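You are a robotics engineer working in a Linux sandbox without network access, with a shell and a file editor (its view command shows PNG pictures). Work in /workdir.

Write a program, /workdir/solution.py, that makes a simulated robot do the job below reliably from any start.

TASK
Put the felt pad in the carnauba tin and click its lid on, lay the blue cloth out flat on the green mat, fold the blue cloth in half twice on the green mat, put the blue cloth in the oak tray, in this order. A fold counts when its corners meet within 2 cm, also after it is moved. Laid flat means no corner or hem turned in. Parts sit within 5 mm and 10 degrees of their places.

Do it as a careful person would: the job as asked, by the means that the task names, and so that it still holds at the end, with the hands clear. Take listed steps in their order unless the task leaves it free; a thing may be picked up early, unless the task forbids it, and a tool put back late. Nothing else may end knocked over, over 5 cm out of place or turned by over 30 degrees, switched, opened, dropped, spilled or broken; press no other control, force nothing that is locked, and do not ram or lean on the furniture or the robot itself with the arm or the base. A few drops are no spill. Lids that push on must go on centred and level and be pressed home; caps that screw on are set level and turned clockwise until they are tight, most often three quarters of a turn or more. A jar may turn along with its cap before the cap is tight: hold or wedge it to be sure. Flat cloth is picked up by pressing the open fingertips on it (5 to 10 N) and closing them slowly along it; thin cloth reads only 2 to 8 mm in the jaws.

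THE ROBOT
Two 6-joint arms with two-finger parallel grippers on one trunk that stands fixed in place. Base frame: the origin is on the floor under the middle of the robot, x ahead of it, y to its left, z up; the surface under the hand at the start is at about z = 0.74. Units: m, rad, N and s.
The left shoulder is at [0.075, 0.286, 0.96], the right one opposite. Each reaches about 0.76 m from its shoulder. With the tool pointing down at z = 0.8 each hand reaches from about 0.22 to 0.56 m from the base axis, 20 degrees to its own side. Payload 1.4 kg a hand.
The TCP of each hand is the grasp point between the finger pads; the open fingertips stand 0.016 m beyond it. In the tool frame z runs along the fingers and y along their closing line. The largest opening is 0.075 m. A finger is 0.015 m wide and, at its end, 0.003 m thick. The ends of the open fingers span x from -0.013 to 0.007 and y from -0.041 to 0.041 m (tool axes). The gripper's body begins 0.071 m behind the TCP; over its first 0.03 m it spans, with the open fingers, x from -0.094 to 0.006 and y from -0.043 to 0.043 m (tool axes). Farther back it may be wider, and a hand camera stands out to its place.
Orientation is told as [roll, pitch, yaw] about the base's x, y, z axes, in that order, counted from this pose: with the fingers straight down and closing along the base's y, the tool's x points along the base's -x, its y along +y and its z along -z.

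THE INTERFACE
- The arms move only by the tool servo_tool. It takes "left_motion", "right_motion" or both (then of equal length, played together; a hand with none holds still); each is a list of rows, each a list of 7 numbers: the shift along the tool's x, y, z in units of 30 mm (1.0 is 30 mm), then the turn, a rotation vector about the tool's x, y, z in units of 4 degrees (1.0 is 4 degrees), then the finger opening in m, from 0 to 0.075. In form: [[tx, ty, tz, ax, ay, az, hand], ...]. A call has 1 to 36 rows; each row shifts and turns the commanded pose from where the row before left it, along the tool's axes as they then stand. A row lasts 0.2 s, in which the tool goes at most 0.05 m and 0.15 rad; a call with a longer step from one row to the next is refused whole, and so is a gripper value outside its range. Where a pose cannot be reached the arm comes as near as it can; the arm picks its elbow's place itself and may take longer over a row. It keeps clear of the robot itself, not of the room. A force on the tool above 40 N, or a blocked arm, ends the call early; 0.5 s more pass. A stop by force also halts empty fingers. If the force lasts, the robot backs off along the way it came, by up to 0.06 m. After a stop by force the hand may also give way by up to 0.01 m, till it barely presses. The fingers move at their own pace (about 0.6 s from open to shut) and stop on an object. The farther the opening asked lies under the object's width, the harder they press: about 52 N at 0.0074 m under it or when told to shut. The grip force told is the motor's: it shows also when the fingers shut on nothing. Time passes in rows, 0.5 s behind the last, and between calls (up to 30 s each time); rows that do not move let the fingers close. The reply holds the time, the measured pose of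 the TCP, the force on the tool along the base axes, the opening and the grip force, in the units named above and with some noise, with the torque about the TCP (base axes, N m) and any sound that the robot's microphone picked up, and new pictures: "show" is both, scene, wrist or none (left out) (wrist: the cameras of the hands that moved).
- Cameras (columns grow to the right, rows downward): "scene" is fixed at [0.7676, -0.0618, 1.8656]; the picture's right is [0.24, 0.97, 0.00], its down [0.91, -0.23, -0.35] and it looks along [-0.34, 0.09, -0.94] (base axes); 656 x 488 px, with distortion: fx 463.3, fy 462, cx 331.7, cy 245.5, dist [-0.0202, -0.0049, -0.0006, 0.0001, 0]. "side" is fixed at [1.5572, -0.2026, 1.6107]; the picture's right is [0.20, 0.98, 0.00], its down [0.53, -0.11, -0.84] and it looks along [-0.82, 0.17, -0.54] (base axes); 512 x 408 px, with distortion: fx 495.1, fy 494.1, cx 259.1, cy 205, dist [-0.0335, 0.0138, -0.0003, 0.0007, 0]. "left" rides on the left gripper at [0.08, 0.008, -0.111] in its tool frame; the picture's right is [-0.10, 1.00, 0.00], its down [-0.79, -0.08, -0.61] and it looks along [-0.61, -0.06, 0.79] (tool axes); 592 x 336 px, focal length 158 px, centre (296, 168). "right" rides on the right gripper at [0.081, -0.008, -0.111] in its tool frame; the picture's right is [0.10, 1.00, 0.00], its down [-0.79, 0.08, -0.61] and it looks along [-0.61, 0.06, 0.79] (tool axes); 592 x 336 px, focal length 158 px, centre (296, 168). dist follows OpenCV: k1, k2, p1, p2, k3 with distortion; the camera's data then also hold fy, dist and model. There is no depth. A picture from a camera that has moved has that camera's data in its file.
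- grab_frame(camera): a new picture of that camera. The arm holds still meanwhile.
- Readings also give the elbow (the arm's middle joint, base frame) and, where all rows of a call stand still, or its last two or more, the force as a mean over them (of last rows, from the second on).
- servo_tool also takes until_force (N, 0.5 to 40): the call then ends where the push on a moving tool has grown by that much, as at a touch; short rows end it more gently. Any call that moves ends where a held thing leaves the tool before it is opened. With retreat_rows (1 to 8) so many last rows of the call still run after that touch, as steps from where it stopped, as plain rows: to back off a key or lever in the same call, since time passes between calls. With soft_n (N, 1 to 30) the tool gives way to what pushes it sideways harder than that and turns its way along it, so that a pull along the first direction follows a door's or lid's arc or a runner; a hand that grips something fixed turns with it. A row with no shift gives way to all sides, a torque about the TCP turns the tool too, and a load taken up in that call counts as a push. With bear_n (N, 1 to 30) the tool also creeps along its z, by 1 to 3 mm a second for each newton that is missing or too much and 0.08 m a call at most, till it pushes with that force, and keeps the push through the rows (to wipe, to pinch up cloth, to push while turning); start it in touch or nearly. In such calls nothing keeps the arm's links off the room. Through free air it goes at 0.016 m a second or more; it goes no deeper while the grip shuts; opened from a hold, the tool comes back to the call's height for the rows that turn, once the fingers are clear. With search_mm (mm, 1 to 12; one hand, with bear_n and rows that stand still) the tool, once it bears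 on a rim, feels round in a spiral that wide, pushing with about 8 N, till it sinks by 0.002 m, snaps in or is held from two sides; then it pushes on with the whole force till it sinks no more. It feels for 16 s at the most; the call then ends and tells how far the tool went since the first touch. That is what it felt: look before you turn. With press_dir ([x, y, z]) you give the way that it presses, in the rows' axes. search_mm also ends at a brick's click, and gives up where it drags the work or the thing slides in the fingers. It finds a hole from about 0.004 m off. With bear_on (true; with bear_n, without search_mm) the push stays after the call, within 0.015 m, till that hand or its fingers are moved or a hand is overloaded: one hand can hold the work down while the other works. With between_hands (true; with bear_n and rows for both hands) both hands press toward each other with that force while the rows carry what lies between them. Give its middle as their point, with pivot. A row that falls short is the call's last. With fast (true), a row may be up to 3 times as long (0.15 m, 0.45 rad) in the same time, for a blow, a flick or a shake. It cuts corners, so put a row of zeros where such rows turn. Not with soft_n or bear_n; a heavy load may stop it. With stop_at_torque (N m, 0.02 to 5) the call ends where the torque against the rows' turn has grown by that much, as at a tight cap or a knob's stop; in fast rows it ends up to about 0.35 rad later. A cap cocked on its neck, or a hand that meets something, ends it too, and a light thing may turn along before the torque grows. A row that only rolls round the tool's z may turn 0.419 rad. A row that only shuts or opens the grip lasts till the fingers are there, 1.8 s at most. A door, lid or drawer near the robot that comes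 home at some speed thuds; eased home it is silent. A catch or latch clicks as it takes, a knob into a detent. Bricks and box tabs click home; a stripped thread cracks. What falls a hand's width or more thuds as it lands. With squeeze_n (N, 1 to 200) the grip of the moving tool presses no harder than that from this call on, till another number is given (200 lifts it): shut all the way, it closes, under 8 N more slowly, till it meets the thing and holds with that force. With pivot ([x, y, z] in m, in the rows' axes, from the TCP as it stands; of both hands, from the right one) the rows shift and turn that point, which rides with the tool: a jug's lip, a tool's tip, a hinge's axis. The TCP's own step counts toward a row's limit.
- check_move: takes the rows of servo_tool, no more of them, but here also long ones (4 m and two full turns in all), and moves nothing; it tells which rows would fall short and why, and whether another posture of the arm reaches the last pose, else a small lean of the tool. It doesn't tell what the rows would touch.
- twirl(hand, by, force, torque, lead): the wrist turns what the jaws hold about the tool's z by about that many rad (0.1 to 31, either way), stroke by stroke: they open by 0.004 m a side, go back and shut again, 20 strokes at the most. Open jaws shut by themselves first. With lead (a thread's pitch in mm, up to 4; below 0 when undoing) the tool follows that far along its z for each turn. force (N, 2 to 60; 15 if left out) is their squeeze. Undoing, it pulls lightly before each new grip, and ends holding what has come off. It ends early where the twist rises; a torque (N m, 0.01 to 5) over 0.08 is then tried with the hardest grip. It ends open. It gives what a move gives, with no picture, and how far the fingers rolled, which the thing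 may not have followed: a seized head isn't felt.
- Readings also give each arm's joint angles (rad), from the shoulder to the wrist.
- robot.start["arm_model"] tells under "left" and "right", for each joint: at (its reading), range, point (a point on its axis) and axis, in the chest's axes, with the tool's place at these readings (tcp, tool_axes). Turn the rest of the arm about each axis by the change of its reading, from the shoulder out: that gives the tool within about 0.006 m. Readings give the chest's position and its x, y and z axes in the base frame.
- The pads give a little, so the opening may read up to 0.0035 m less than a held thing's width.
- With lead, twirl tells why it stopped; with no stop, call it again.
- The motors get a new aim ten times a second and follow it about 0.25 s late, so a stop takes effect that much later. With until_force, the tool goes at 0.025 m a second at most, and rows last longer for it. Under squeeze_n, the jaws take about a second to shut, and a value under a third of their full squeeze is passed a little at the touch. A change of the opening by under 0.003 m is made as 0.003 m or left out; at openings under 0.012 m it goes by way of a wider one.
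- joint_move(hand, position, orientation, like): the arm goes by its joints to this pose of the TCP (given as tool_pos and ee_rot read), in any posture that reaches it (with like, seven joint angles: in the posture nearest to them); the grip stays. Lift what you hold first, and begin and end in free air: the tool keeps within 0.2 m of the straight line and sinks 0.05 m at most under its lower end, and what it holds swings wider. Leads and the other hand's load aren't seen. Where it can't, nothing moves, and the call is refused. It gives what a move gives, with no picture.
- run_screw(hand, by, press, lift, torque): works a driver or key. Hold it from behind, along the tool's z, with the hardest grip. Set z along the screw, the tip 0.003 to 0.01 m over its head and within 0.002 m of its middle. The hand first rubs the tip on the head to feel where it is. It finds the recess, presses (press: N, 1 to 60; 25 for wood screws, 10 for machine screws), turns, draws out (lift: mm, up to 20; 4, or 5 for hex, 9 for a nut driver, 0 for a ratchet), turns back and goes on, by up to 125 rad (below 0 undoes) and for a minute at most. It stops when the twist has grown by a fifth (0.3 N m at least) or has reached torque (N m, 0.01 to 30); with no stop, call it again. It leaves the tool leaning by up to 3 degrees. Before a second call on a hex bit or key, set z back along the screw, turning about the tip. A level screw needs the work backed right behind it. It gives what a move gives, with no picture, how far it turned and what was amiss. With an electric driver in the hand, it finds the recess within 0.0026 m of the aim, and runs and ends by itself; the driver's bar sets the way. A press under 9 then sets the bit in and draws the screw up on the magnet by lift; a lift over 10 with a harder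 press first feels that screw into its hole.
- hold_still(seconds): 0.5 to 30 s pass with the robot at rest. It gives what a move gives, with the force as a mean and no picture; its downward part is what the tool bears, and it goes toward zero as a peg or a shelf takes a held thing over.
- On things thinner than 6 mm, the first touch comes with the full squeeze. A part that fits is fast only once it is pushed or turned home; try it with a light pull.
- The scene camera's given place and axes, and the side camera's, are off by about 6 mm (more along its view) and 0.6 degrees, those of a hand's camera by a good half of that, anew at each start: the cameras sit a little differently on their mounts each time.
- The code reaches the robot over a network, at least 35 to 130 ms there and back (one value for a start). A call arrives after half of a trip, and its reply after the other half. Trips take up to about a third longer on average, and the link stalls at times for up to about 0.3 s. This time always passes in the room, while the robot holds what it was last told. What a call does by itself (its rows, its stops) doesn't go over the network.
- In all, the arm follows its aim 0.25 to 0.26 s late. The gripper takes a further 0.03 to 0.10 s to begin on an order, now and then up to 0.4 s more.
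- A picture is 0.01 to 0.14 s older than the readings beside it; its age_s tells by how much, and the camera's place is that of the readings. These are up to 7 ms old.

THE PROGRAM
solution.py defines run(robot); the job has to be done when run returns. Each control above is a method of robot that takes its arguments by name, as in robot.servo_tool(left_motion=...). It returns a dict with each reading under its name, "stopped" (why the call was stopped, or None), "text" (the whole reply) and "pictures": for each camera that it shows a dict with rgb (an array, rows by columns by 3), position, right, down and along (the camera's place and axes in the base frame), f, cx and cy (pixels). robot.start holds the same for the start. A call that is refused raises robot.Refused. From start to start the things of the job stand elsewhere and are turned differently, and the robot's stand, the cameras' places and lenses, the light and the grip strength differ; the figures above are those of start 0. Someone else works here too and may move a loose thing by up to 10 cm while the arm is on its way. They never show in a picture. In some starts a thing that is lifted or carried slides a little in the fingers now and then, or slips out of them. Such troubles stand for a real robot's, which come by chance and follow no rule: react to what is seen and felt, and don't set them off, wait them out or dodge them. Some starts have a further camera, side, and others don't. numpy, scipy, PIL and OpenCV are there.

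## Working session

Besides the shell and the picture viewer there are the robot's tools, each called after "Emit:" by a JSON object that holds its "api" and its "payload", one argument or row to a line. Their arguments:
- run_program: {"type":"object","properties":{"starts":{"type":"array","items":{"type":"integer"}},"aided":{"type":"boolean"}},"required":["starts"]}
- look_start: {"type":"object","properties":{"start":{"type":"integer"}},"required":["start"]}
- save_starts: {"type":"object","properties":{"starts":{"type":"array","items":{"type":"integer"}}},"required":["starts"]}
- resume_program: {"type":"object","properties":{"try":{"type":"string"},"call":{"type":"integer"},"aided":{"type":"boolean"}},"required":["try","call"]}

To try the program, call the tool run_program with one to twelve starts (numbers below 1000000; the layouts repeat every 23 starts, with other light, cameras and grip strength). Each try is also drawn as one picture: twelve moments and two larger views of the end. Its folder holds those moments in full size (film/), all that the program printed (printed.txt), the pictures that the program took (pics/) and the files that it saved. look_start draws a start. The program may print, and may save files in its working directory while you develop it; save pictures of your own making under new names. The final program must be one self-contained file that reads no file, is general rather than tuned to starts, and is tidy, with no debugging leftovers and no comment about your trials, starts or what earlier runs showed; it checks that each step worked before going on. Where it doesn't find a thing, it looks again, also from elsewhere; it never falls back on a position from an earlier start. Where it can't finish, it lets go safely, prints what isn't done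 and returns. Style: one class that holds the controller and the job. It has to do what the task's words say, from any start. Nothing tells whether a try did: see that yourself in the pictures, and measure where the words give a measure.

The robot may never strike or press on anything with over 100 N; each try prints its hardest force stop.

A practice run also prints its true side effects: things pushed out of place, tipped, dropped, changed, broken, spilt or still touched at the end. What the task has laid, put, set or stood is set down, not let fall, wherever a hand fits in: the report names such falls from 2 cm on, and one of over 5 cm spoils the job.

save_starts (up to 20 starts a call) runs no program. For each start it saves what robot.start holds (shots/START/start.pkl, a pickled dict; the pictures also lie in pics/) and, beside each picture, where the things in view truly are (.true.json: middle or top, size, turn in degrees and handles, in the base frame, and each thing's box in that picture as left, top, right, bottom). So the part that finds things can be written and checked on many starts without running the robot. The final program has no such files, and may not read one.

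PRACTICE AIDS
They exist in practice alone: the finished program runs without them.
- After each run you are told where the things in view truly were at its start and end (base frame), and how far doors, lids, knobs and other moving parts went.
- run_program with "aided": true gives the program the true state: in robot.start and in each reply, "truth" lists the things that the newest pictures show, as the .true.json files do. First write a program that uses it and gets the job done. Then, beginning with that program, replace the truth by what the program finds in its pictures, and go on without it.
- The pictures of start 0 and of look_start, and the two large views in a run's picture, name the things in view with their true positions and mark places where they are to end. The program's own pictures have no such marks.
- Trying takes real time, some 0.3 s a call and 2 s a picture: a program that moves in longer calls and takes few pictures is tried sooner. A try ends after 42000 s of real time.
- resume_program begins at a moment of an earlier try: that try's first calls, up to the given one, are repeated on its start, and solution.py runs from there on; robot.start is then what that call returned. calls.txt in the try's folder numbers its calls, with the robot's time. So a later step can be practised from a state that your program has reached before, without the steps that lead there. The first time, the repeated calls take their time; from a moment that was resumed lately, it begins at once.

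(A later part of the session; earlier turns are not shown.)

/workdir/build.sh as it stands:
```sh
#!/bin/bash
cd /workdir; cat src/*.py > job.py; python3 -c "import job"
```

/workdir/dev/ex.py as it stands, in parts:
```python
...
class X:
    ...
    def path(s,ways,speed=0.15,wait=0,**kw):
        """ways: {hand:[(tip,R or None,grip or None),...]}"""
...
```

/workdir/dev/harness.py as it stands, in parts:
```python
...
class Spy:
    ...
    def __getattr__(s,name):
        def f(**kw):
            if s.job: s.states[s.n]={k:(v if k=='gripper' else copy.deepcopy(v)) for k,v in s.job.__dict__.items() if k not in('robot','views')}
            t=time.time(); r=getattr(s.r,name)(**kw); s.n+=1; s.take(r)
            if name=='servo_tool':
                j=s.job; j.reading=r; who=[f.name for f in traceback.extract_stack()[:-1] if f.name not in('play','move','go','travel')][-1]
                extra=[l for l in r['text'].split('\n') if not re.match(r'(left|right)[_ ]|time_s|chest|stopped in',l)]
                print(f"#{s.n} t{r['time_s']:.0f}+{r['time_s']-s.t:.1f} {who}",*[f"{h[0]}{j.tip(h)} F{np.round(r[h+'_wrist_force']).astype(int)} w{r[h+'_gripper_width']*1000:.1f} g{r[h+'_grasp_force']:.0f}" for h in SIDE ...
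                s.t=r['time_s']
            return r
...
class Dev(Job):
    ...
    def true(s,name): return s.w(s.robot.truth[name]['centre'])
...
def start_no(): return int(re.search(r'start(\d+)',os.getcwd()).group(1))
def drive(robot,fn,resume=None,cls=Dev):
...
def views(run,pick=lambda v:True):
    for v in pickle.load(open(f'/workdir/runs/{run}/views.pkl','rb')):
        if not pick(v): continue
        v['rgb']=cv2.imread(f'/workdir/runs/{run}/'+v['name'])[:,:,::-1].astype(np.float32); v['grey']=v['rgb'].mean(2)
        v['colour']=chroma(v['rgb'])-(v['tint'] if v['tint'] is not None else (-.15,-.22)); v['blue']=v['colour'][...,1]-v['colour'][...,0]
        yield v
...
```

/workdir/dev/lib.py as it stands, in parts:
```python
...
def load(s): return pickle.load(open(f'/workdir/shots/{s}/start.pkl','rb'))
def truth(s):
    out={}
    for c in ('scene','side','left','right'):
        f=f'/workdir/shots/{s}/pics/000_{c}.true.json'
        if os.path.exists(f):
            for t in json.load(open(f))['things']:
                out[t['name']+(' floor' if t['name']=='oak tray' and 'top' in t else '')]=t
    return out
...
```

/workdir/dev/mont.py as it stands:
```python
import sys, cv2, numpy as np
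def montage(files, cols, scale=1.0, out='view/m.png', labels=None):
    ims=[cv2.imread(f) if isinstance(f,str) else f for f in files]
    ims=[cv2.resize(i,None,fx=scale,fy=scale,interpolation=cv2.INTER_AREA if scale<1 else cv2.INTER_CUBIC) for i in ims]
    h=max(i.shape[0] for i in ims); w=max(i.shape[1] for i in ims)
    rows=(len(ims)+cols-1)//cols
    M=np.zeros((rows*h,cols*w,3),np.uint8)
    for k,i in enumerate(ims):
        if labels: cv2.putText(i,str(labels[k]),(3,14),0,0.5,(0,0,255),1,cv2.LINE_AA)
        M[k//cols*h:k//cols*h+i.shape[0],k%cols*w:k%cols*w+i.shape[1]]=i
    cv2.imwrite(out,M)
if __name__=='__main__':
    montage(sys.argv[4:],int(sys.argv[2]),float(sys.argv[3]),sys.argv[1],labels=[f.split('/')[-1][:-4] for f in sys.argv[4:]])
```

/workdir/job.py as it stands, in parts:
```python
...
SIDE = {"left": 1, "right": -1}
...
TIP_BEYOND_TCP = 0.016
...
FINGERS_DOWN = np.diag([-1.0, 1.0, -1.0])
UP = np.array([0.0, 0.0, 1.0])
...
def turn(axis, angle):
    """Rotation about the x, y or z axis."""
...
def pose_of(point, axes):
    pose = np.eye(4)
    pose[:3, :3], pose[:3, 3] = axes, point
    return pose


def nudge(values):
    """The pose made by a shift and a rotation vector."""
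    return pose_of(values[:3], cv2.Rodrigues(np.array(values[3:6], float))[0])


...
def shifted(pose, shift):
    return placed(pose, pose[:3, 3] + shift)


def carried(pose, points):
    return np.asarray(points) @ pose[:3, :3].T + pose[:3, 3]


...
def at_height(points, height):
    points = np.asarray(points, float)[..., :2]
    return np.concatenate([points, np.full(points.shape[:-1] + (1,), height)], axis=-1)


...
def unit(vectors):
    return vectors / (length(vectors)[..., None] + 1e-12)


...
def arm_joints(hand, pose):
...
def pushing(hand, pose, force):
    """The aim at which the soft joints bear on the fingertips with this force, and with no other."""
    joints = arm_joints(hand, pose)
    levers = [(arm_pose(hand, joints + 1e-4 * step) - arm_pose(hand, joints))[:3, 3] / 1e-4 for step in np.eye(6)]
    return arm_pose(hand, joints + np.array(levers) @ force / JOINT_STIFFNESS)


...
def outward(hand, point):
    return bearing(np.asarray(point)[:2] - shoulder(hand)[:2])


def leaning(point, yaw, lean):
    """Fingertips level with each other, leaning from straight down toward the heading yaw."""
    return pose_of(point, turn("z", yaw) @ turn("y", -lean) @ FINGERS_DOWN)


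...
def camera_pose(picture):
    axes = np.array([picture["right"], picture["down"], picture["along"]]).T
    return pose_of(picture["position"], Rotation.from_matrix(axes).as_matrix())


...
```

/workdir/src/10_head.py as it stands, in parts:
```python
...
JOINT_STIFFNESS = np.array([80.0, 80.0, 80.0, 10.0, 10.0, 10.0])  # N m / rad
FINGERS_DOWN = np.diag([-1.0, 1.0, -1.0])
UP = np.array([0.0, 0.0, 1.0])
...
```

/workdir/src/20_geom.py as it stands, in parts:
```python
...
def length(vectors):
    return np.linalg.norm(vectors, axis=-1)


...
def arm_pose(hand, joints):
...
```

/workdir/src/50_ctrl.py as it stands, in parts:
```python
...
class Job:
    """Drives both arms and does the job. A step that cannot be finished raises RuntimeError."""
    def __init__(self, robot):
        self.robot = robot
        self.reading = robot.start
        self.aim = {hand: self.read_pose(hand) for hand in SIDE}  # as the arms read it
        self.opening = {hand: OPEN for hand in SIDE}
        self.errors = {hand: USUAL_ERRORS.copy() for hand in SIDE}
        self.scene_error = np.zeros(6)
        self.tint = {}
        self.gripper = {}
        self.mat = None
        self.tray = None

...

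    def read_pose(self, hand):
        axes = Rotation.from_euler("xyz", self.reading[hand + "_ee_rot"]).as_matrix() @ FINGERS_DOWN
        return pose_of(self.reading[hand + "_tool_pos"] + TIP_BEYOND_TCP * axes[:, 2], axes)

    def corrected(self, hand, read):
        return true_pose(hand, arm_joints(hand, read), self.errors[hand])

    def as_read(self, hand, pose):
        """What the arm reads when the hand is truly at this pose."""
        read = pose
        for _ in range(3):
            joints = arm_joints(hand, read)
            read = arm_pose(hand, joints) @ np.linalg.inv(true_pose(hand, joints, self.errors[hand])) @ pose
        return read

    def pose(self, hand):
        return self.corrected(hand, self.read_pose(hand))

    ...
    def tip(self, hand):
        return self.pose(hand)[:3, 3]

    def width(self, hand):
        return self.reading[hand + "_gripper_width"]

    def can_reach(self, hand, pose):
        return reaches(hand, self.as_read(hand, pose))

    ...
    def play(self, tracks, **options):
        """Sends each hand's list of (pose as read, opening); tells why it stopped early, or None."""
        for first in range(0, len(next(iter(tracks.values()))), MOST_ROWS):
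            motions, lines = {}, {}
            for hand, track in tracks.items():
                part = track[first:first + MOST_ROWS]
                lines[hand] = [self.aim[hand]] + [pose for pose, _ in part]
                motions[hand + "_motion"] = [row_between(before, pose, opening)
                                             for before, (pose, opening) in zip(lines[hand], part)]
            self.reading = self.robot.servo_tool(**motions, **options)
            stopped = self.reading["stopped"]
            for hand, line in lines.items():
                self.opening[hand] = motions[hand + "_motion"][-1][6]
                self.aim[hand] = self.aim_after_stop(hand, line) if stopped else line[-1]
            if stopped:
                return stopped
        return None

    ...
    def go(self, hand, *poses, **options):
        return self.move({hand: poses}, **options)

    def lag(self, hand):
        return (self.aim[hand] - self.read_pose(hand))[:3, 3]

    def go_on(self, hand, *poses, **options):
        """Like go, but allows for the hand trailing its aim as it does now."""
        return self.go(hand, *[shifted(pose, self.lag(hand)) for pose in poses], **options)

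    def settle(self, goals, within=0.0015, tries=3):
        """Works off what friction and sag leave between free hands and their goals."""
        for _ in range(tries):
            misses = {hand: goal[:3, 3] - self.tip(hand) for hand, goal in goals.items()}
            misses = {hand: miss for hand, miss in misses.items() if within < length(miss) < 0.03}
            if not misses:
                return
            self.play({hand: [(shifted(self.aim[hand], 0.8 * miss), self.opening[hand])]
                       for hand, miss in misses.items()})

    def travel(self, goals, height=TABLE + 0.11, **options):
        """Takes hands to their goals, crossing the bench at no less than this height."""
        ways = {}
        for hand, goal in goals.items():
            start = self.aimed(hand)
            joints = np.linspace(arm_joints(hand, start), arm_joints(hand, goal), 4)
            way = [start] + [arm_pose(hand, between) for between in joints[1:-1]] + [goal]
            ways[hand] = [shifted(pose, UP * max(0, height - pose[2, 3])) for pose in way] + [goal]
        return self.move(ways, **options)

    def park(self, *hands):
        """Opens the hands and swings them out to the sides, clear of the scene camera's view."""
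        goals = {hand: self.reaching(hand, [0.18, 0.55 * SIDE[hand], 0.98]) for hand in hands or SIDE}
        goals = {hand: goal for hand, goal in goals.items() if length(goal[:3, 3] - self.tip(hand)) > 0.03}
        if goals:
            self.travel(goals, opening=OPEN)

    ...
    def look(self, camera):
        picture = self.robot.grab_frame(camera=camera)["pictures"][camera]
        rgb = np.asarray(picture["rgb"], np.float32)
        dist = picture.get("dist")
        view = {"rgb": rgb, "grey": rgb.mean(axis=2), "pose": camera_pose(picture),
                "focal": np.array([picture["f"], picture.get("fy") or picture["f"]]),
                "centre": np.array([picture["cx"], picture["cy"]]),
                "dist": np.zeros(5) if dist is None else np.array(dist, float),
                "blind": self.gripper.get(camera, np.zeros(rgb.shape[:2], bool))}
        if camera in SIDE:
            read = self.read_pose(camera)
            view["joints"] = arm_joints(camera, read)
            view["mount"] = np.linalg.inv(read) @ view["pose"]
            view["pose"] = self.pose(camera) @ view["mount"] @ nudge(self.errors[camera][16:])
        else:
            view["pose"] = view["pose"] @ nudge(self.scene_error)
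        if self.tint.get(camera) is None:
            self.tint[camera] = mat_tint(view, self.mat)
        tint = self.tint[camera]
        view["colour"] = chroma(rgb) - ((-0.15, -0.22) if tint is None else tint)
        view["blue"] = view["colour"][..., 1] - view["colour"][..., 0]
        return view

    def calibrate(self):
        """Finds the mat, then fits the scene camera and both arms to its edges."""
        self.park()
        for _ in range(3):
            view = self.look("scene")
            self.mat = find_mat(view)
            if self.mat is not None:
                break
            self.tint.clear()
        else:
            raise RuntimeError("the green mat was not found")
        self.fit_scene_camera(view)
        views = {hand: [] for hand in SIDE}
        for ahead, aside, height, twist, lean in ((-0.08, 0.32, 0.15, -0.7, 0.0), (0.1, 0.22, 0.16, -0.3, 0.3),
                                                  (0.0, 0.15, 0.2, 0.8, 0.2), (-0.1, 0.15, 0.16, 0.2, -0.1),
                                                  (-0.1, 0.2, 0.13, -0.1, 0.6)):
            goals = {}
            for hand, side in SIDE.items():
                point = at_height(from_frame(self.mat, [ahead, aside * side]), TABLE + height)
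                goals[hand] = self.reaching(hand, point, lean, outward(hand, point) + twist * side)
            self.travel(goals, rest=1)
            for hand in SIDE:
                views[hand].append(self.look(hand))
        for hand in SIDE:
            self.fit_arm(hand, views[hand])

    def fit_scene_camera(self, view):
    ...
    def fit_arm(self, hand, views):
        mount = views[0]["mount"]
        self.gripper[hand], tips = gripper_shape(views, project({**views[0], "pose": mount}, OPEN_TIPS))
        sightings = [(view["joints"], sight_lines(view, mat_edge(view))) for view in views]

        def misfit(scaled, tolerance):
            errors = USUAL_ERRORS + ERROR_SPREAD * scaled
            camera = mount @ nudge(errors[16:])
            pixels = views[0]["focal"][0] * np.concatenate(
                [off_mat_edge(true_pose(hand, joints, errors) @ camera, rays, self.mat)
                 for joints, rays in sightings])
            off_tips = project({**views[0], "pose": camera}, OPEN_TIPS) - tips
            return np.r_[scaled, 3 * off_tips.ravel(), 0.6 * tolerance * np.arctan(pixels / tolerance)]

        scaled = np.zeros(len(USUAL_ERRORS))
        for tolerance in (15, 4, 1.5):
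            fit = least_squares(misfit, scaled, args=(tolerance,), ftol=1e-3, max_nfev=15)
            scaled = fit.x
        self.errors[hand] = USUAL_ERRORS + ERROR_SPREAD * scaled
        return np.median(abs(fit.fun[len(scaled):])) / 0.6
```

```bash
cd /workdir && python3 - <<'E'
s=open('src/50_ctrl.py').read()
s=s.replace('''        self.reading = robot.start
        self.aim = {hand: self.read_pose(hand) for hand in SIDE}  # as the arms read it
''','''        self.note(robot.start)
        self.aim = dict(self.read)
        self.mount = {}
''')
old=s[s.index('    def read_pose'):s.index('    def corrected')]
s=s.replace(old,'''    def note(self, reply):
        self.reading, self.read = reply, {}
        for hand in SIDE:
            axes = Rotation.from_euler("xyz", reply[hand + "_ee_rot"]).as_matrix() @ FINGERS_DOWN
            self.read[hand] = pose_of(reply[hand + "_tool_pos"] + TIP_BEYOND_TCP * axes[:, 2], axes)

''')
s=s.replace('self.read_pose(hand)','self.read[hand]')
s=s.replace('self.reading = self.robot.servo_tool(**motions, **options)','self.note(self.robot.servo_tool(**motions, **options))')
old=s[s.index('            read = self.read_pose(camera)'):s.index('        else:\n            view["pose"] = view["pose"] @ nudge(self.scene_error)')]
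s=s.replace(old,'''            mount = self.mount.setdefault(camera, np.linalg.inv(self.read[camera]) @ view["pose"])
            self.read[camera] = view["pose"] @ np.linalg.inv(mount)  # a hand may creep on after a call
            view["joints"] = arm_joints(camera, self.read[camera])
            view["pose"] = self.pose(camera) @ mount @ nudge(self.errors[camera][16:])
''')
s=s.replace('''        self.park()
        for _ in range(3):''','''        for hand in SIDE:
            self.look(hand)
        self.park()
        for _ in range(3):
            self.tint.clear()''').replace('''                break
            self.tint.clear()
''','''                break
''')
s=s.replace('mount = views[0]["mount"]','mount = self.mount[hand]')
open('src/50_ctrl.py','w').write(s)
s=open('dev/harness.py').read()
s=s.replace('j.reading=r;','j.note(r);').replace("if name=='servo_tool':","if name in('servo_tool','joint_move'):").replace("if h+'_motion' in kw]","if h+'_motion' in kw or kw.get('hand')==h]")
open('dev/harness.py','w').write(s)
E
./build.sh
python3 - <<'E'
import sys; sys.path.insert(0,'/workdir/dev')
from lib import *
from job import *
for s in (0,1,2):
    st=load(s); j=Job.__new__(Job); j.note(st)
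    print(list(st['pictures']), (np.linalg.inv(j.read['right'])@camera_pose(st['pictures']['right']))[:3].round(4).tolist())
E
cat > solution.py <<'E'
import sys; sys.path.insert(0,'/workdir/dev')
from harness import *
def sync(j,h,pose):
    r=j.as_read(h,pose)
    j.note(j.robot.joint_move(hand=h,position=carried(r,[0,0,-.016]).tolist(),orientation=Rotation.from_matrix(r[:3,:3]@FINGERS_DOWN).as_euler('xyz').tolist(),like=j.reading[h+'_joint angles'])); j.aim[h]=r
def exp(j):
    j.calibrate(); j.park('left'); h='right'; L,N='carnauba tin lid','carnauba wax tin'
    tin,lid=j.true(N),j.true(L)
    def common(a,b):
        for lean in np.arange(0.1,1,.03):
            if all(j.can_reach(h,leaning(at_height(p,z),outward(h,p),lean)) for p in(a,b) for z in(.75,.84)): return lean
    def P(p,z): return leaning(at_height(p,z),outward(h,p),lean)
    lean=common(lid,tin); print('lean',lean)
    j.travel({h:P(lid,.84)}); j.look(h,'lid'); lid=j.true(L)
    j.go(h,P(lid,.81),rest=8); j.look(h,'lid'); lid=j.true(L); j.go(h,P(lid,.80)); j.go_on(h,P(lid,.78),rest=1); j.go_on(h,P(lid,.762),rest=1); j.look(h,'lidlow')
    j.go(h,None,opening=0,squeeze_n=45)
    j.go(h,P(lid,.84)); j.look(h,'heldlid'); print('held',j.true(L)-j.tip(h),j.robot.truth[L]['tilt'])
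    j.go(h,P(tin,.84)); out=[]
    for ex,ey in ((0,0),(2,0),(-2,0),(0,2),(0,-2),(-3,3),(3,-3),(-4,0),(4,0)):
        j.look(h,'tin2'); tin=j.true(N); inhand=carried(np.linalg.inv(j.pose(h)),j.true(L)); a=outward(h,tin); R=turn('z',a)
        def Q(z):
            T=leaning(tin+R@[ex/1000,ey/1000,.0275+z],a,lean); return shifted(T,-T[:3,:3]@inhand)
        j.go(h,Q(.018),rest=1); j.go_on(h,Q(.005),rest=1); j.look(h,'over'); pre=((j.true(L)-tin)@R*1000-[ex,ey,32.5]).round(1)
        j.go_on(h,Q(0),pushing(h,Q(0),-5*UP),rows=2); j.look(h,'on'); on=((j.true(L)-j.true(N))@R*1000).round(1)
        d=unit((pushing(h,Q(0),-8*UP)-Q(0))[:3,3]) if start_no()<23 else -UP
        j.go(h,None,rows=3,bear_n=9,search_mm=6,press_dir=(d@j.aim[h][:3,:3]).tolist()); print(j.reading['stopped']); j.look(h,'searched')
        out.append(f"0 {ex},{ey} pre {pre} on {on} then {((j.true(L)-j.true(N))@R*1000).round(1)} tilt {j.robot.truth[L]['tilt']} tip {((j.tip(h)-Q(0)[:3,3])@R*1000).round(1)} {j.reading.get('heard','')}"); print(out[-1])
        if j.reading.get('heard'): break
        j.go(h,Q(.06),speed=.1,rest=1); sync(j,h,Q(.04))
def run(robot): drive(robot,exp)
E
```

```text
['scene', 'right', 'left', 'side'] [[0.0977, -0.7864, -0.6099, 0.0811], [0.9952, 0.0768, 0.0604, -0.008], [-0.0007, -0.6129, 0.7901, -0.1278]]
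['scene', 'right', 'left', 'side'] [[0.096, -0.7866, -0.6099, 0.081], [0.9954, 0.0754, 0.0595, -0.0079], [-0.0008, -0.6128, 0.7902, -0.128]]
['scene', 'right', 'left', 'side'] [[0.0981, -0.7875, -0.6085, 0.0808], [0.9952, 0.0785, 0.0589, -0.0078], [0.0014, -0.6113, 0.7914, -0.128]]
```

Emit:
{"api": "run_program", "payload": {
  "starts": [0,7,25,23],
  "aided": true
}}

```text
start 0: the program ran to its end; ended at 247 s after 122 calls; force stops 0; side effects: carnauba lid is still touched; picture: runs/011_start0/film.png
truly, at the start (base frame, m): felt pad middle [0.379, -0.412, 0.757], turned 95.0 degrees; carnauba tin lid middle [0.506, -0.334, 0.765], turned 5.0 degrees; blue cloth middle [0.497, 0.381, 0.759], its own corners [[0.464, 0.439, 0.741], [0.408, 0.352, 0.753], [0.602, 0.358, 0.741], [0.563, 0.501, 0.741]], 25% lying open; green mat top [0.47, 0.02, 0.74], turned -90.0 degrees; oak tray top [0.355, -0.394, 0.748], turned 95.0 degrees; oak tray middle [0.397, -0.39, 0.756], turned 95.0 degrees; carnauba wax tin middle [0.515, -0.429, 0.769], turned 95.0 degrees
truly, at the end (base frame, m): felt pad middle [0.379, -0.412, 0.757], turned 95.0 degrees; carnauba tin lid middle [0.518, -0.43, 0.838], turned -11.0 degrees; blue cloth middle [0.497, 0.381, 0.759], its own corners [[0.464, 0.439, 0.741], [0.408, 0.352, 0.753], [0.602, 0.358, 0.741], [0.563, 0.501, 0.741]], 25% lying open; green mat top [0.47, 0.02, 0.74], turned -90.0 degrees; oak tray top [0.355, -0.394, 0.748], turned 95.0 degrees; carnauba wax tin middle [0.514, -0.43, 0.769], turned 93.0 degrees; oak tray middle [0.397, -0.39, 0.756], turned 95.0 degrees
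 real 363 cpu 3

start 7: the program ran to its end; ended at 191 s after 122 calls; force stops 0; side effects: carnauba lid is still touched; picture: runs/011_start7/film.png
truly, at the start (base frame, m): felt pad middle [0.443, -0.473, 0.757], turned 91.0 degrees; carnauba tin lid middle [0.576, -0.406, 0.765], turned 1.0 degrees; blue cloth middle [0.496, 0.241, 0.758], its own corners [[0.444, 0.27, 0.741], [0.416, 0.173, 0.75], [0.589, 0.243, 0.743], [0.544, 0.37, 0.741]], 26% lying open; green mat top [0.47, -0.08, 0.74], turned -90.0 degrees; oak tray top [0.421, -0.454, 0.748], turned 91.0 degrees; oak tray middle [0.463, -0.453, 0.756], turned 91.0 degrees; carnauba wax tin middle [0.578, -0.501, 0.769], turned 91.0 degrees
truly, at the end (base frame, m): felt pad middle [0.442, -0.473, 0.757], turned 91.0 degrees; carnauba tin lid middle [0.578, -0.501, 0.835], turned -17.0 degrees; blue cloth middle [0.496, 0.241, 0.758], its own corners [[0.444, 0.27, 0.741], [0.416, 0.173, 0.75], [0.589, 0.243, 0.743], [0.544, 0.37, 0.741]], 26% lying open; green mat top [0.47, -0.08, 0.74], turned -90.0 degrees; oak tray top [0.42, -0.453, 0.748], turned 91.0 degrees; carnauba wax tin middle [0.575, -0.5, 0.769], turned 80.0 degrees; oak tray middle [0.462, -0.453, 0.756], turned 91.0 degrees
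 real 277 cpu 3

start 25: the program ran to its end; ended at 244 s after 122 calls; force stops 0; side effects: carnauba lid is still touched; picture: runs/011_start25/film.png
truly, at the start (base frame, m): felt pad middle [0.4, -0.487, 0.757], turned -152.0 degrees; carnauba tin lid middle [0.28, -0.398, 0.765], turned 118.0 degrees; blue cloth middle [0.446, 0.201, 0.76], its own corners [[0.408, 0.254, 0.741], [0.347, 0.184, 0.757], [0.532, 0.161, 0.741], [0.526, 0.308, 0.741]], 24% lying open; green mat top [0.42, -0.18, 0.74], turned -90.0 degrees; oak tray top [0.392, -0.515, 0.748], turned -152.0 degrees; carnauba wax tin middle [0.364, -0.354, 0.769], turned -152.0 degrees; oak tray middle [0.373, -0.478, 0.756], turned -152.0 degrees
truly, at the end (base frame, m): felt pad middle [0.4, -0.486, 0.757], turned -152.0 degrees; carnauba tin lid middle [0.37, -0.354, 0.837], turned 138.0 degrees; blue cloth middle [0.446, 0.201, 0.76], its own corners [[0.408, 0.254, 0.741], [0.347, 0.184, 0.757], [0.532, 0.161, 0.741], [0.526, 0.308, 0.741]], 24% lying open; green mat top [0.42, -0.18, 0.74], turned -90.0 degrees; oak tray top [0.392, -0.515, 0.748], turned -152.0 degrees; carnauba wax tin middle [0.365, -0.352, 0.769], turned -141.0 degrees; oak tray middle [0.373, -0.478, 0.756], turned -152.0 degrees
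 real 397 cpu 3

start 23: the program ran to its end; ended at 54 s after 42 calls; force stops 0; side effects: none; picture: runs/011_start23/film.png
truly, at the start (base frame, m): felt pad middle [0.379, -0.412, 0.757], turned 95.0 degrees; carnauba tin lid middle [0.506, -0.334, 0.765], turned 5.0 degrees; blue cloth middle [0.497, 0.381, 0.759], its own corners [[0.464, 0.439, 0.741], [0.408, 0.352, 0.753], [0.602, 0.358, 0.741], [0.563, 0.501, 0.741]], 25% lying open; green mat top [0.47, 0.02, 0.74], turned -90.0 degrees; oak tray top [0.355, -0.394, 0.748], turned 95.0 degrees; oak tray middle [0.397, -0.39, 0.756], turned 95.0 degrees; carnauba wax tin middle [0.515, -0.429, 0.769], turned 95.0 degrees
truly, at the end (base frame, m): felt pad middle [0.379, -0.412, 0.757], turned 95.0 degrees; carnauba tin lid middle [0.509, -0.366, 0.765], turned 3.0 degrees; blue cloth middle [0.497, 0.381, 0.759], its own corners [[0.464, 0.439, 0.741], [0.408, 0.352, 0.753], [0.602, 0.358, 0.741], [0.563, 0.501, 0.741]], 25% lying open; green mat top [0.47, 0.02, 0.74], turned -90.0 degrees; oak tray top [0.355, -0.394, 0.748], turned 95.0 degrees; carnauba wax tin middle [0.514, -0.428, 0.769], turned 81.0 degrees; oak tray middle [0.397, -0.39, 0.756], turned 95.0 degrees
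EXC Refused('it found no way there; nothing moved') real 47 cpu 2
```

```bash
cd /workdir && for s in 0 7 23 25; do grep "^0\|^held\|^lean\|Error" runs/011_start$s/log.txt; done; sed -n '/^held/,$p' runs/011_start0/log.txt | head -20 | cut -c1-400
```

```text
lean 0.1
held [0.001 0.001 0.004] 0
0 0,0 pre [ 0.3  2.2 -0.5] on [ 0.3  2.2 27. ] then [ 1.   3.5 27. ] tilt 1 tip [ 1.4  0.3 -3.3] 
0 2,0 pre [-1.4 -1.9 -1.5] on [ 1.6 -1.6 28. ] then [ 2.5 -1.3 26. ] tilt 4 tip [-0.7 -1.3 -3.3] 
0 -2,0 pre [3.9 0.6 6.5] on [-2.2  0.3 27. ] then [-2.2  0.3 22. ] tilt 12 tip [ 1.1 -1.8 -7.8] 
0 0,2 pre [2.2 0.8 1.5] on [ 3.2  3.1 28. ] then [ 4.5  2.5 27. ] tilt 4 tip [ 4.7 -2.4 -2.9] 
0 0,-2 pre [ 1.6  0.4 -1.5] on [ 0.6 -1.9 27. ] then [-0.3 -2.2 27. ] tilt 3 tip [ 0.  -1.2 -3.7] 
0 -3,3 pre [1.5 1.8 4.5] on [-2.5  4.5 28. ] then [-2.5  4.5 27. ] tilt 1 tip [ 2.1 -1.9 -2.5] 
0 3,-3 pre [1.4 2.3 2.5] on [ 4.4 -0.7 27. ] then [ 5.4 -0.4 27. ] tilt 4 tip [ 2.7 -1.2 -3.7] 
0 -4,0 pre [ 2.1 -0.6  3.5] on [-4.1 -0.3 28. ] then [-3.2  0.  24. ] tilt 17 tip [-2.2  1.4 -6. ] 
0 4,0 pre [3.3 0.2 1.5] on [ 7.3  0.2 30. ] then [ 7.9 -1.7 28. ] tilt 1 tip [ 2.5 -1.4 -1.8] 
lean 0.49
held [0.001 0.001 0.001] 1
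0 0,0 pre [-0.9 -0.4  8.5] on [-3.2 -0.1 27. ] then [-4.4  0.5 24. ] tilt 16 tip [ 2.1  3.3 -6.6] 
0 2,0 pre [ 1.5 -0.8  1.5] on [ 3.5 -0.8 27. ] then [ 0.  0. 21.] tilt 4 tip [  1.9   2.8 -10.9] 
0 -2,0 pre [ 0.5 -1.6  8.5] on [-4.1 -0.5 28. ] then [-15.2   0.6  23. ] tilt 27 tip [ -9.7   6.4 -12.3] 
0 0,2 pre [3.4 0.4 2.5] on [ 4.3  2.7 34. ] then [-7.   1.6 33. ] tilt 13 tip [-1.4  3.1  3.9] 
0 0,-2 pre [-0.4  2.9  0.5] on [-0.9 -0.4 30. ] then [-6.3 -0.3 22. ] tilt 23 tip [-6.9  1.7 -4.3] 
0 -3,3 pre [ 1.4 -1.5  9.5] on [-5.7  1.  26. ] then [-10.4  -0.8  24. ] tilt 25 tip [-1.5 -2.  -7.1] 
0 3,-3 pre [3.1 1.  1.5] on [ 5.2 -2.3 31. ] then [-0.6 -1.3 31. ] tilt 7 tip [-0.1  1.9  1.2] 
0 -4,0 pre [-1.6 -2.1  7.5] on [-7.8 -1.9 27. ] then [-17.9  -3.6  26. ] tilt 14 tip [-7.  -0.4 -4.8] 
0 4,0 pre [2.3 0.3 1.5] on [ 6.3  0.3 28. ] then [-0.4  0.9 28. ] tilt 1 tip [-0.   0.4 -2. ] 
lean 0.1
held [ 0.001 -0.002 -0.069] 0
0 0,0 pre [-21.8  58.3 -36.5] on [-21.8  58.3  -4. ] then [-21.8  58.3  -4. ] tilt 0 tip [-13.4   1.5 -94.1] 
lean 0.1
held [-0.001 -0.001  0.004] 1
0 0,0 pre [-2.2  0.4 -1.5] on [-2.2  0.4 28. ] then [-2.9 -0.8 24. ] tilt 16 tip [-2.1 -3.5 -4.2] 
0 2,0 pre [0.9 0.8 1.5] on [ 4.8  1.4 28. ] then [ 4.5  2.4 27. ] tilt 5 tip [ 2.9  3.5 -1. ] 
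0 -2,0 pre [ 1.  -0.3 -0.5] on [ 0.  0. 28.] then [-1.9 -0.5 27. ] tilt 2 tip [ 2.4 -0.1 -0.6] 
0 0,2 pre [ 1.4  0.5 -0.5] on [ 0.4  2.2 28. ] then [ 0.8  4.4 27. ] tilt 3 tip [ 1.2  1.1 -0.3] 
0 0,-2 pre [-0.7  0.8 -2.5] on [ 2.5 -1.4 27. ] then [ 1.   0.3 22. ] tilt 10 tip [ 1.4  3.8 -4.9] 
0 -3,3 pre [ 1.5 -1.3  0.5] on [ 0.4  2.2 28. ] then [ 2.3  2.7 27. ] tilt 10 tip [ 8.  -0.5  3.3] 
0 3,-3 pre [ 1.  -0.  -1.5] on [ 4.9 -2.7 28. ] then [ 5.6 -1.5 27. ] tilt 5 tip [1.4 5.1 1.2] 
0 -4,0 pre [ 0.4 -2.1 -2.5] on [-2.6 -1.8 28. ] then [-3.8 -1.1 27. ] tilt 2 tip [2.3 2.9 2.5] 
0 4,0 pre [ 3.3 -0.   0.5] on [ 5.6 -1.5 27. ] then [ 6.   0.7 27. ] tilt 4 tip [ 1.   4.  -0.3] 
held [0.001 0.001 0.004] 0
#32 t36+1.3 exp r[ 0.501 -0.444  0.841] F[-4  1 -1] w55.9 g41 
#34 t37+1.1 exp r[ 0.501 -0.444  0.815] F[0 0 0] w55.9 g41 
#35 t38+1.0 go_on r[ 0.501 -0.446  0.797] F[1 0 0] w55.9 g41 
#37 t39+1.5 go_on r[ 0.5   -0.446  0.791] F[-1  1  6] w55.9 g41 
#39 t56+17.1 exp r[ 0.501 -0.446  0.79 ] F[ 2  0 11] w55.9 g42  the right tool went since the first touch: [0.0011, 0.0002, -0.0006]
None
0 0,0 pre [ 0.3  2.2 -0.5] on [ 0.3  2.2 27. ] then [ 1.   3.5 27. ] tilt 1 tip [ 1.4  0.3 -3.3] 
#41 t58+1.7 exp r[ 0.5   -0.444  0.828] F[-1 -1 -1] w55.9 g41 
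#42 t59+0.9 sync r[ 0.5   -0.446  0.83 ] F[ 2 -1  0] w55.9 g42 
#44 t60+1.1 exp r[ 0.505 -0.448  0.816] F[ 0 -1  0] w55.9 g42 
#45 t61+1.0 go_on r[ 0.5   -0.449  0.795] F[-1  0  0] w55.9 g41 
#47 t63+1.5 go_on r[ 0.501 -0.447  0.791] F[-5  1  5] w55.9 g41 
#49 t80+17.3 exp r[ 0.501 -0.449  0.789] F[ 4 -1  8] w55.9 g41  the right tool went since the first touch: [0.0003, -0.0001, -0.0017]
None
0 2,0 pre [-1.4 -1.9 -1.5] on [ 1.6 -1.6 28. ] then [ 2.5 -1.3 26. ] tilt 4 tip [-0.7 -1.3 -3.3] 
#51 t82+1.7 exp r[ 0.476 -0.444  0.836] F[-2  0 -1] w55.9 g41 
#52 t83+1.0 sync r[ 0.502 -0.45   0.834] F[-3  1 -1] w55.9 g41 
#54 t84+1.1 exp r[ 0.496 -0.444  0.808] F[-1  0 -1] w55.9 g41 
#55 t85+1.0 go_on r[ 0.501 -0.445  0.803] F[-1  0  0] w55.9 g41 
```

```bash
cd /workdir && python3 - <<'E'
s=open('src/10_head.py').read()
s=s.replace('FINGERS_DOWN =','JOINT_DRAG = np.array([0.003, 0.007, 0.008, 0.006, 0.005, 0.004])  # friction makes them trail by at least this\nFINGERS_DOWN =')
open('src/10_head.py','w').write(s)
s=open('src/50_ctrl.py').read()
old=s[s.index('    def lag('):s.index('    def travel(')]
s=s.replace(old,'''    def settle(self, goals, within=0.0015, tries=3):
        """Works off, joint by joint, what friction leaves between free hands and goals near them."""
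        for _ in range(tries):
            tracks = {}
            for hand, goal in goals.items():
                if within < length(goal[:3, 3] - self.tip(hand)) < 0.03:
                    now, aim, wanted = (arm_joints(hand, pose) for pose in
                                        (self.read[hand], self.aim[hand], self.as_read(hand, goal)))
                    way = np.sign(wanted - now) * (abs(wanted - now) > 0.0015)
                    aim = wanted + way * np.clip(way * (aim - now), JOINT_DRAG, 2.5 * JOINT_DRAG)
                    tracks[hand] = [(arm_pose(hand, aim), self.opening[hand])] * 2
            if not tracks:
                return
            self.play(tracks)

''')
open('src/50_ctrl.py','w').write(s)
E
./build.sh
cat > solution.py <<'E'
import sys; sys.path.insert(0,'/workdir/dev')
from harness import *
def exp(j):
    j.calibrate(); j.park('left'); h='right'; L,N='carnauba tin lid','carnauba wax tin'; V=start_no()//23
    tin,lid=j.true(N),j.true(L)
    def common(a,b):
        for lean in np.arange(0.1,1,.03):
            if all(j.can_reach(h,leaning(at_height(p,z),outward(h,p),lean)) for p in(a,b) for z in(.75,.84)): return lean
    def P(p,z): return leaning(at_height(p,z),outward(h,p),lean)
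    lean=common(lid,tin); print('lean',lean)
    for k in range(4):
        j.travel({h:P(lid,.83)},height=.83); j.go(h,P(lid,.778),rest=6); j.look(h,'lid'); old,lid=lid,j.true(L)
        if length(old-lid)<.002: break
    j.settle({h:P(lid,.762)}); j.look(h,'lidlow')
    j.go(h,None,opening=0,squeeze_n=200)
    j.go(h,P(lid,.84)); j.look(h,'heldlid'); print('held',j.true(L)-j.tip(h),j.robot.truth[L]['tilt'])
    if j.width(h)<.05: return 'no lid'
    j.go(h,P(tin,.83)); out=[]
    for ex,ey in ((0,0),(2.5,0),(-2.5,0),(0,2.5),(0,-2.5),(-3,3),(3,-3)):
        j.look(h,'tin2'); tin=j.true(N); inhand=carried(np.linalg.inv(j.pose(h)),j.true(L)); a=outward(h,tin); R=turn('z',a); log=[]
        def Q(o,z,t=0,tw=0):
            T=leaning(tin+R@[o+ex/1000,ey/1000,.0275+z],a,lean+t); T[:3,:3]=Rotation.from_rotvec(tw*(R@turn('y',-t)@UP)).as_matrix()@T[:3,:3]; return shifted(T,-T[:3,:3]@inhand)
        def rep(tag): j.look(h,tag); log.append(f"{tag} {((j.true(L)-j.true(N))@R*1000).round()} {j.robot.truth[L]['tilt']}/{j.robot.truth[N]['tilt']}")
        F=lambda T,*f: pushing(h,T,R@f)
        if V==0:
            t=.33; j.go(h,Q(-.008,.018,t)); j.settle({h:Q(-.008,.003,t)}); rep('hook'); j.settle({h:Q(.003,.002,t)}); rep('pull')
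            j.go(h,Q(.008,-.008),Q(0,-.014),rows=6,rest=1)
        elif V==1:
            t=.2; j.go(h,Q(-.006,.015,t)); j.settle({h:Q(-.006,.003,t)}); j.go(h,F(Q(-.006,0,t),0,0,-3),rows=2); rep('hook')
            j.go(h,*[F(Q(0,-.004,t),2.5,y,-3) for y in(0,1.5,-1.5,1,-1,0)],rows=2); rep('pull')
            j.go(h,F(Q(0,-.008),2,0,-3),F(Q(0,-.009),0,0,-3),rows=5,rest=1)
        else:
            t=.2; j.go(h,Q(-.006,.015,t)); j.settle({h:Q(-.006,.003,t)}); j.go(h,F(Q(-.006,0,t),0,0,-3),rows=2); rep('hook')
            j.go(h,*[F(Q(0,-.004,t,w),1.5,0,-3) for w in(0,.15,-.15,.15,-.15)],rows=2); rep('pull')
            j.go(h,*[F(Q(0,-.008,t*k,w),1.5,0,-3) for k,w in((.6,.15),(.3,-.15),(0,.15))],F(Q(0,-.009),0,0,-3),rows=2,rest=1)
        rep('end'); print('0',ex,ey,*log,sep=' | ')
        if j.reading.get('heard'): break
        j.go(h,Q(0,.035),speed=.1,rest=1)
def run(robot): drive(robot,exp)
E
```

```text
(no output)
```

Emit:
{"api": "run_program", "payload": {
  "starts": [0,7,23,30,46,53],
  "aided": true
}}

```text
start 0: the program ran to its end; ended at 120 s after 120 calls; force stops 0; side effects: carnauba lid is still touched; picture: runs/012_start0/film.png
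truly, at the start (base frame, m): felt pad middle [0.379, -0.412, 0.757], turned 95.0 degrees; carnauba tin lid middle [0.506, -0.334, 0.765], turned 5.0 degrees; blue cloth middle [0.497, 0.381, 0.759], its own corners [[0.464, 0.439, 0.741], [0.408, 0.352, 0.753], [0.602, 0.358, 0.741], [0.563, 0.501, 0.741]], 25% lying open; green mat top [0.47, 0.02, 0.74], turned -90.0 degrees; oak tray top [0.355, -0.394, 0.748], turned 95.0 degrees; oak tray middle [0.397, -0.39, 0.756], turned 95.0 degrees; carnauba wax tin middle [0.515, -0.429, 0.769], turned 95.0 degrees
truly, at the end (base frame, m): felt pad middle [0.379, -0.412, 0.757], turned 95.0 degrees; carnauba tin lid middle [0.517, -0.429, 0.828], turned -6.0 degrees; blue cloth middle [0.497, 0.381, 0.759], its own corners [[0.464, 0.439, 0.741], [0.408, 0.352, 0.753], [0.602, 0.358, 0.741], [0.563, 0.501, 0.741]], 25% lying open; green mat top [0.47, 0.02, 0.74], turned -90.0 degrees; oak tray top [0.355, -0.394, 0.748], turned 95.0 degrees; carnauba wax tin middle [0.515, -0.428, 0.769], turned 96.0 degrees; oak tray middle [0.397, -0.39, 0.756], turned 95.0 degrees
 real 149 cpu 3

start 7: the program ran to its end; ended at 114 s after 112 calls; force stops 0; side effects: carnauba lid is still touched; picture: runs/012_start7/film.png
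truly, at the start (base frame, m): felt pad middle [0.443, -0.473, 0.757], turned 91.0 degrees; carnauba tin lid middle [0.576, -0.406, 0.765], turned 1.0 degrees; blue cloth middle [0.496, 0.241, 0.758], its own corners [[0.444, 0.27, 0.741], [0.416, 0.173, 0.75], [0.589, 0.243, 0.743], [0.544, 0.37, 0.741]], 26% lying open; green mat top [0.47, -0.08, 0.74], turned -90.0 degrees; oak tray top [0.421, -0.454, 0.748], turned 91.0 degrees; oak tray middle [0.463, -0.453, 0.756], turned 91.0 degrees; carnauba wax tin middle [0.578, -0.501, 0.769], turned 91.0 degrees
truly, at the end (base frame, m): felt pad middle [0.443, -0.474, 0.757], turned 91.0 degrees; carnauba tin lid middle [0.58, -0.502, 0.824], turned -9.0 degrees; blue cloth middle [0.496, 0.241, 0.758], its own corners [[0.444, 0.27, 0.741], [0.416, 0.173, 0.75], [0.589, 0.243, 0.743], [0.544, 0.37, 0.741]], 26% lying open; green mat top [0.47, -0.08, 0.74], turned -90.0 degrees; oak tray top [0.421, -0.454, 0.748], turned 91.0 degrees; carnauba wax tin middle [0.579, -0.502, 0.769], turned 77.0 degrees; oak tray middle [0.463, -0.453, 0.756], turned 91.0 degrees
 real 140 cpu 3

start 23: the program ran to its end; ended at 116 s after 110 calls; force stops 0; side effects: carnauba lid is still touched; picture: runs/012_start23/film.png
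truly, at the start (base frame, m): felt pad middle [0.379, -0.412, 0.757], turned 95.0 degrees; carnauba tin lid middle [0.506, -0.334, 0.765], turned 5.0 degrees; blue cloth middle [0.497, 0.381, 0.759], its own corners [[0.464, 0.439, 0.741], [0.408, 0.352, 0.753], [0.602, 0.358, 0.741], [0.563, 0.501, 0.741]], 25% lying open; green mat top [0.47, 0.02, 0.74], turned -90.0 degrees; oak tray top [0.355, -0.394, 0.748], turned 95.0 degrees; oak tray middle [0.397, -0.39, 0.756], turned 95.0 degrees; carnauba wax tin middle [0.515, -0.429, 0.769], turned 95.0 degrees
truly, at the end (base frame, m): felt pad middle [0.379, -0.412, 0.757], turned 95.0 degrees; carnauba tin lid middle [0.513, -0.429, 0.824], turned -7.0 degrees; blue cloth middle [0.497, 0.381, 0.759], its own corners [[0.464, 0.439, 0.741], [0.408, 0.352, 0.753], [0.602, 0.358, 0.741], [0.563, 0.501, 0.741]], 25% lying open; green mat top [0.47, 0.02, 0.74], turned -90.0 degrees; oak tray top [0.355, -0.394, 0.748], turned 95.0 degrees; carnauba wax tin middle [0.514, -0.428, 0.769], turned 106.0 degrees; oak tray middle [0.397, -0.39, 0.756], turned 95.0 degrees
 real 151 cpu 3

start 30: the program ran to its end; ended at 121 s after 113 calls; force stops 0; side effects: carnauba lid is still touched; picture: runs/012_start30/film.png
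truly, at the start (base frame, m): felt pad middle [0.443, -0.473, 0.757], turned 91.0 degrees; carnauba tin lid middle [0.576, -0.406, 0.765], turned 1.0 degrees; blue cloth middle [0.496, 0.241, 0.758], its own corners [[0.444, 0.27, 0.741], [0.416, 0.173, 0.75], [0.589, 0.243, 0.743], [0.544, 0.37, 0.741]], 26% lying open; green mat top [0.47, -0.08, 0.74], turned -90.0 degrees; oak tray top [0.421, -0.454, 0.748], turned 91.0 degrees; oak tray middle [0.463, -0.453, 0.756], turned 91.0 degrees; carnauba wax tin middle [0.578, -0.501, 0.769], turned 91.0 degrees
truly, at the end (base frame, m): felt pad middle [0.443, -0.474, 0.757], turned 91.0 degrees; carnauba tin lid middle [0.581, -0.505, 0.823], turned -9.0 degrees; blue cloth middle [0.496, 0.241, 0.758], its own corners [[0.444, 0.27, 0.741], [0.416, 0.173, 0.75], [0.589, 0.243, 0.743], [0.544, 0.37, 0.741]], 26% lying open; green mat top [0.47, -0.08, 0.74], turned -90.0 degrees; oak tray top [0.421, -0.454, 0.748], turned 91.0 degrees; carnauba wax tin middle [0.576, -0.502, 0.769], turned 36.0 degrees; oak tray middle [0.463, -0.453, 0.756], turned 91.0 degrees
 real 154 cpu 3

start 46: the program ran to its end; ended at 125 s after 114 calls; force stops 0; side effects: carnauba lid is still touched; picture: runs/012_start46/film.png
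truly, at the start (base frame, m): felt pad middle [0.379, -0.412, 0.757], turned 95.0 degrees; carnauba tin lid middle [0.506, -0.334, 0.765], turned 5.0 degrees; blue cloth middle [0.497, 0.381, 0.759], its own corners [[0.464, 0.439, 0.741], [0.408, 0.352, 0.753], [0.602, 0.358, 0.741], [0.563, 0.501, 0.741]], 25% lying open; green mat top [0.47, 0.02, 0.74], turned -90.0 degrees; oak tray top [0.355, -0.394, 0.748], turned 95.0 degrees; oak tray middle [0.397, -0.39, 0.756], turned 95.0 degrees; carnauba wax tin middle [0.515, -0.429, 0.769], turned 95.0 degrees
truly, at the end (base frame, m): felt pad middle [0.379, -0.412, 0.757], turned 95.0 degrees; carnauba tin lid middle [0.515, -0.43, 0.825], turned -5.0 degrees; blue cloth middle [0.497, 0.381, 0.759], its own corners [[0.464, 0.439, 0.741], [0.408, 0.352, 0.753], [0.602, 0.358, 0.741], [0.563, 0.501, 0.741]], 25% lying open; green mat top [0.47, 0.02, 0.74], turned -90.0 degrees; oak tray top [0.355, -0.394, 0.748], turned 95.0 degrees; carnauba wax tin middle [0.515, -0.427, 0.769], turned 84.0 degrees; oak tray middle [0.397, -0.39, 0.756], turned 95.0 degrees
 real 165 cpu 3

start 53: the program ran to its end; ended at 133 s after 112 calls; force stops 0; side effects: none; picture: runs/012_start53/film.png
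truly, at the start (base frame, m): felt pad middle [0.443, -0.473, 0.757], turned 91.0 degrees; carnauba tin lid middle [0.576, -0.406, 0.765], turned 1.0 degrees; blue cloth middle [0.496, 0.241, 0.758], its own corners [[0.444, 0.27, 0.741], [0.416, 0.173, 0.75], [0.589, 0.243, 0.743], [0.544, 0.37, 0.741]], 26% lying open; green mat top [0.47, -0.08, 0.74], turned -90.0 degrees; oak tray top [0.421, -0.454, 0.748], turned 91.0 degrees; oak tray middle [0.463, -0.453, 0.756], turned 91.0 degrees; carnauba wax tin middle [0.578, -0.501, 0.769], turned 91.0 degrees
truly, at the end (base frame, m): felt pad middle [0.443, -0.474, 0.757], turned 91.0 degrees; carnauba tin lid middle [0.556, -0.497, 0.79], turned -16.0 degrees; blue cloth middle [0.496, 0.241, 0.758], its own corners [[0.444, 0.27, 0.741], [0.416, 0.173, 0.75], [0.589, 0.243, 0.743], [0.544, 0.37, 0.741]], 26% lying open; green mat top [0.47, -0.08, 0.74], turned -90.0 degrees; oak tray top [0.421, -0.454, 0.748], turned 91.0 degrees; carnauba wax tin middle [0.576, -0.501, 0.769], turned 14.0 degrees; oak tray middle [0.463, -0.453, 0.756], turned 91.0 degrees
 real 163 cpu 3
```

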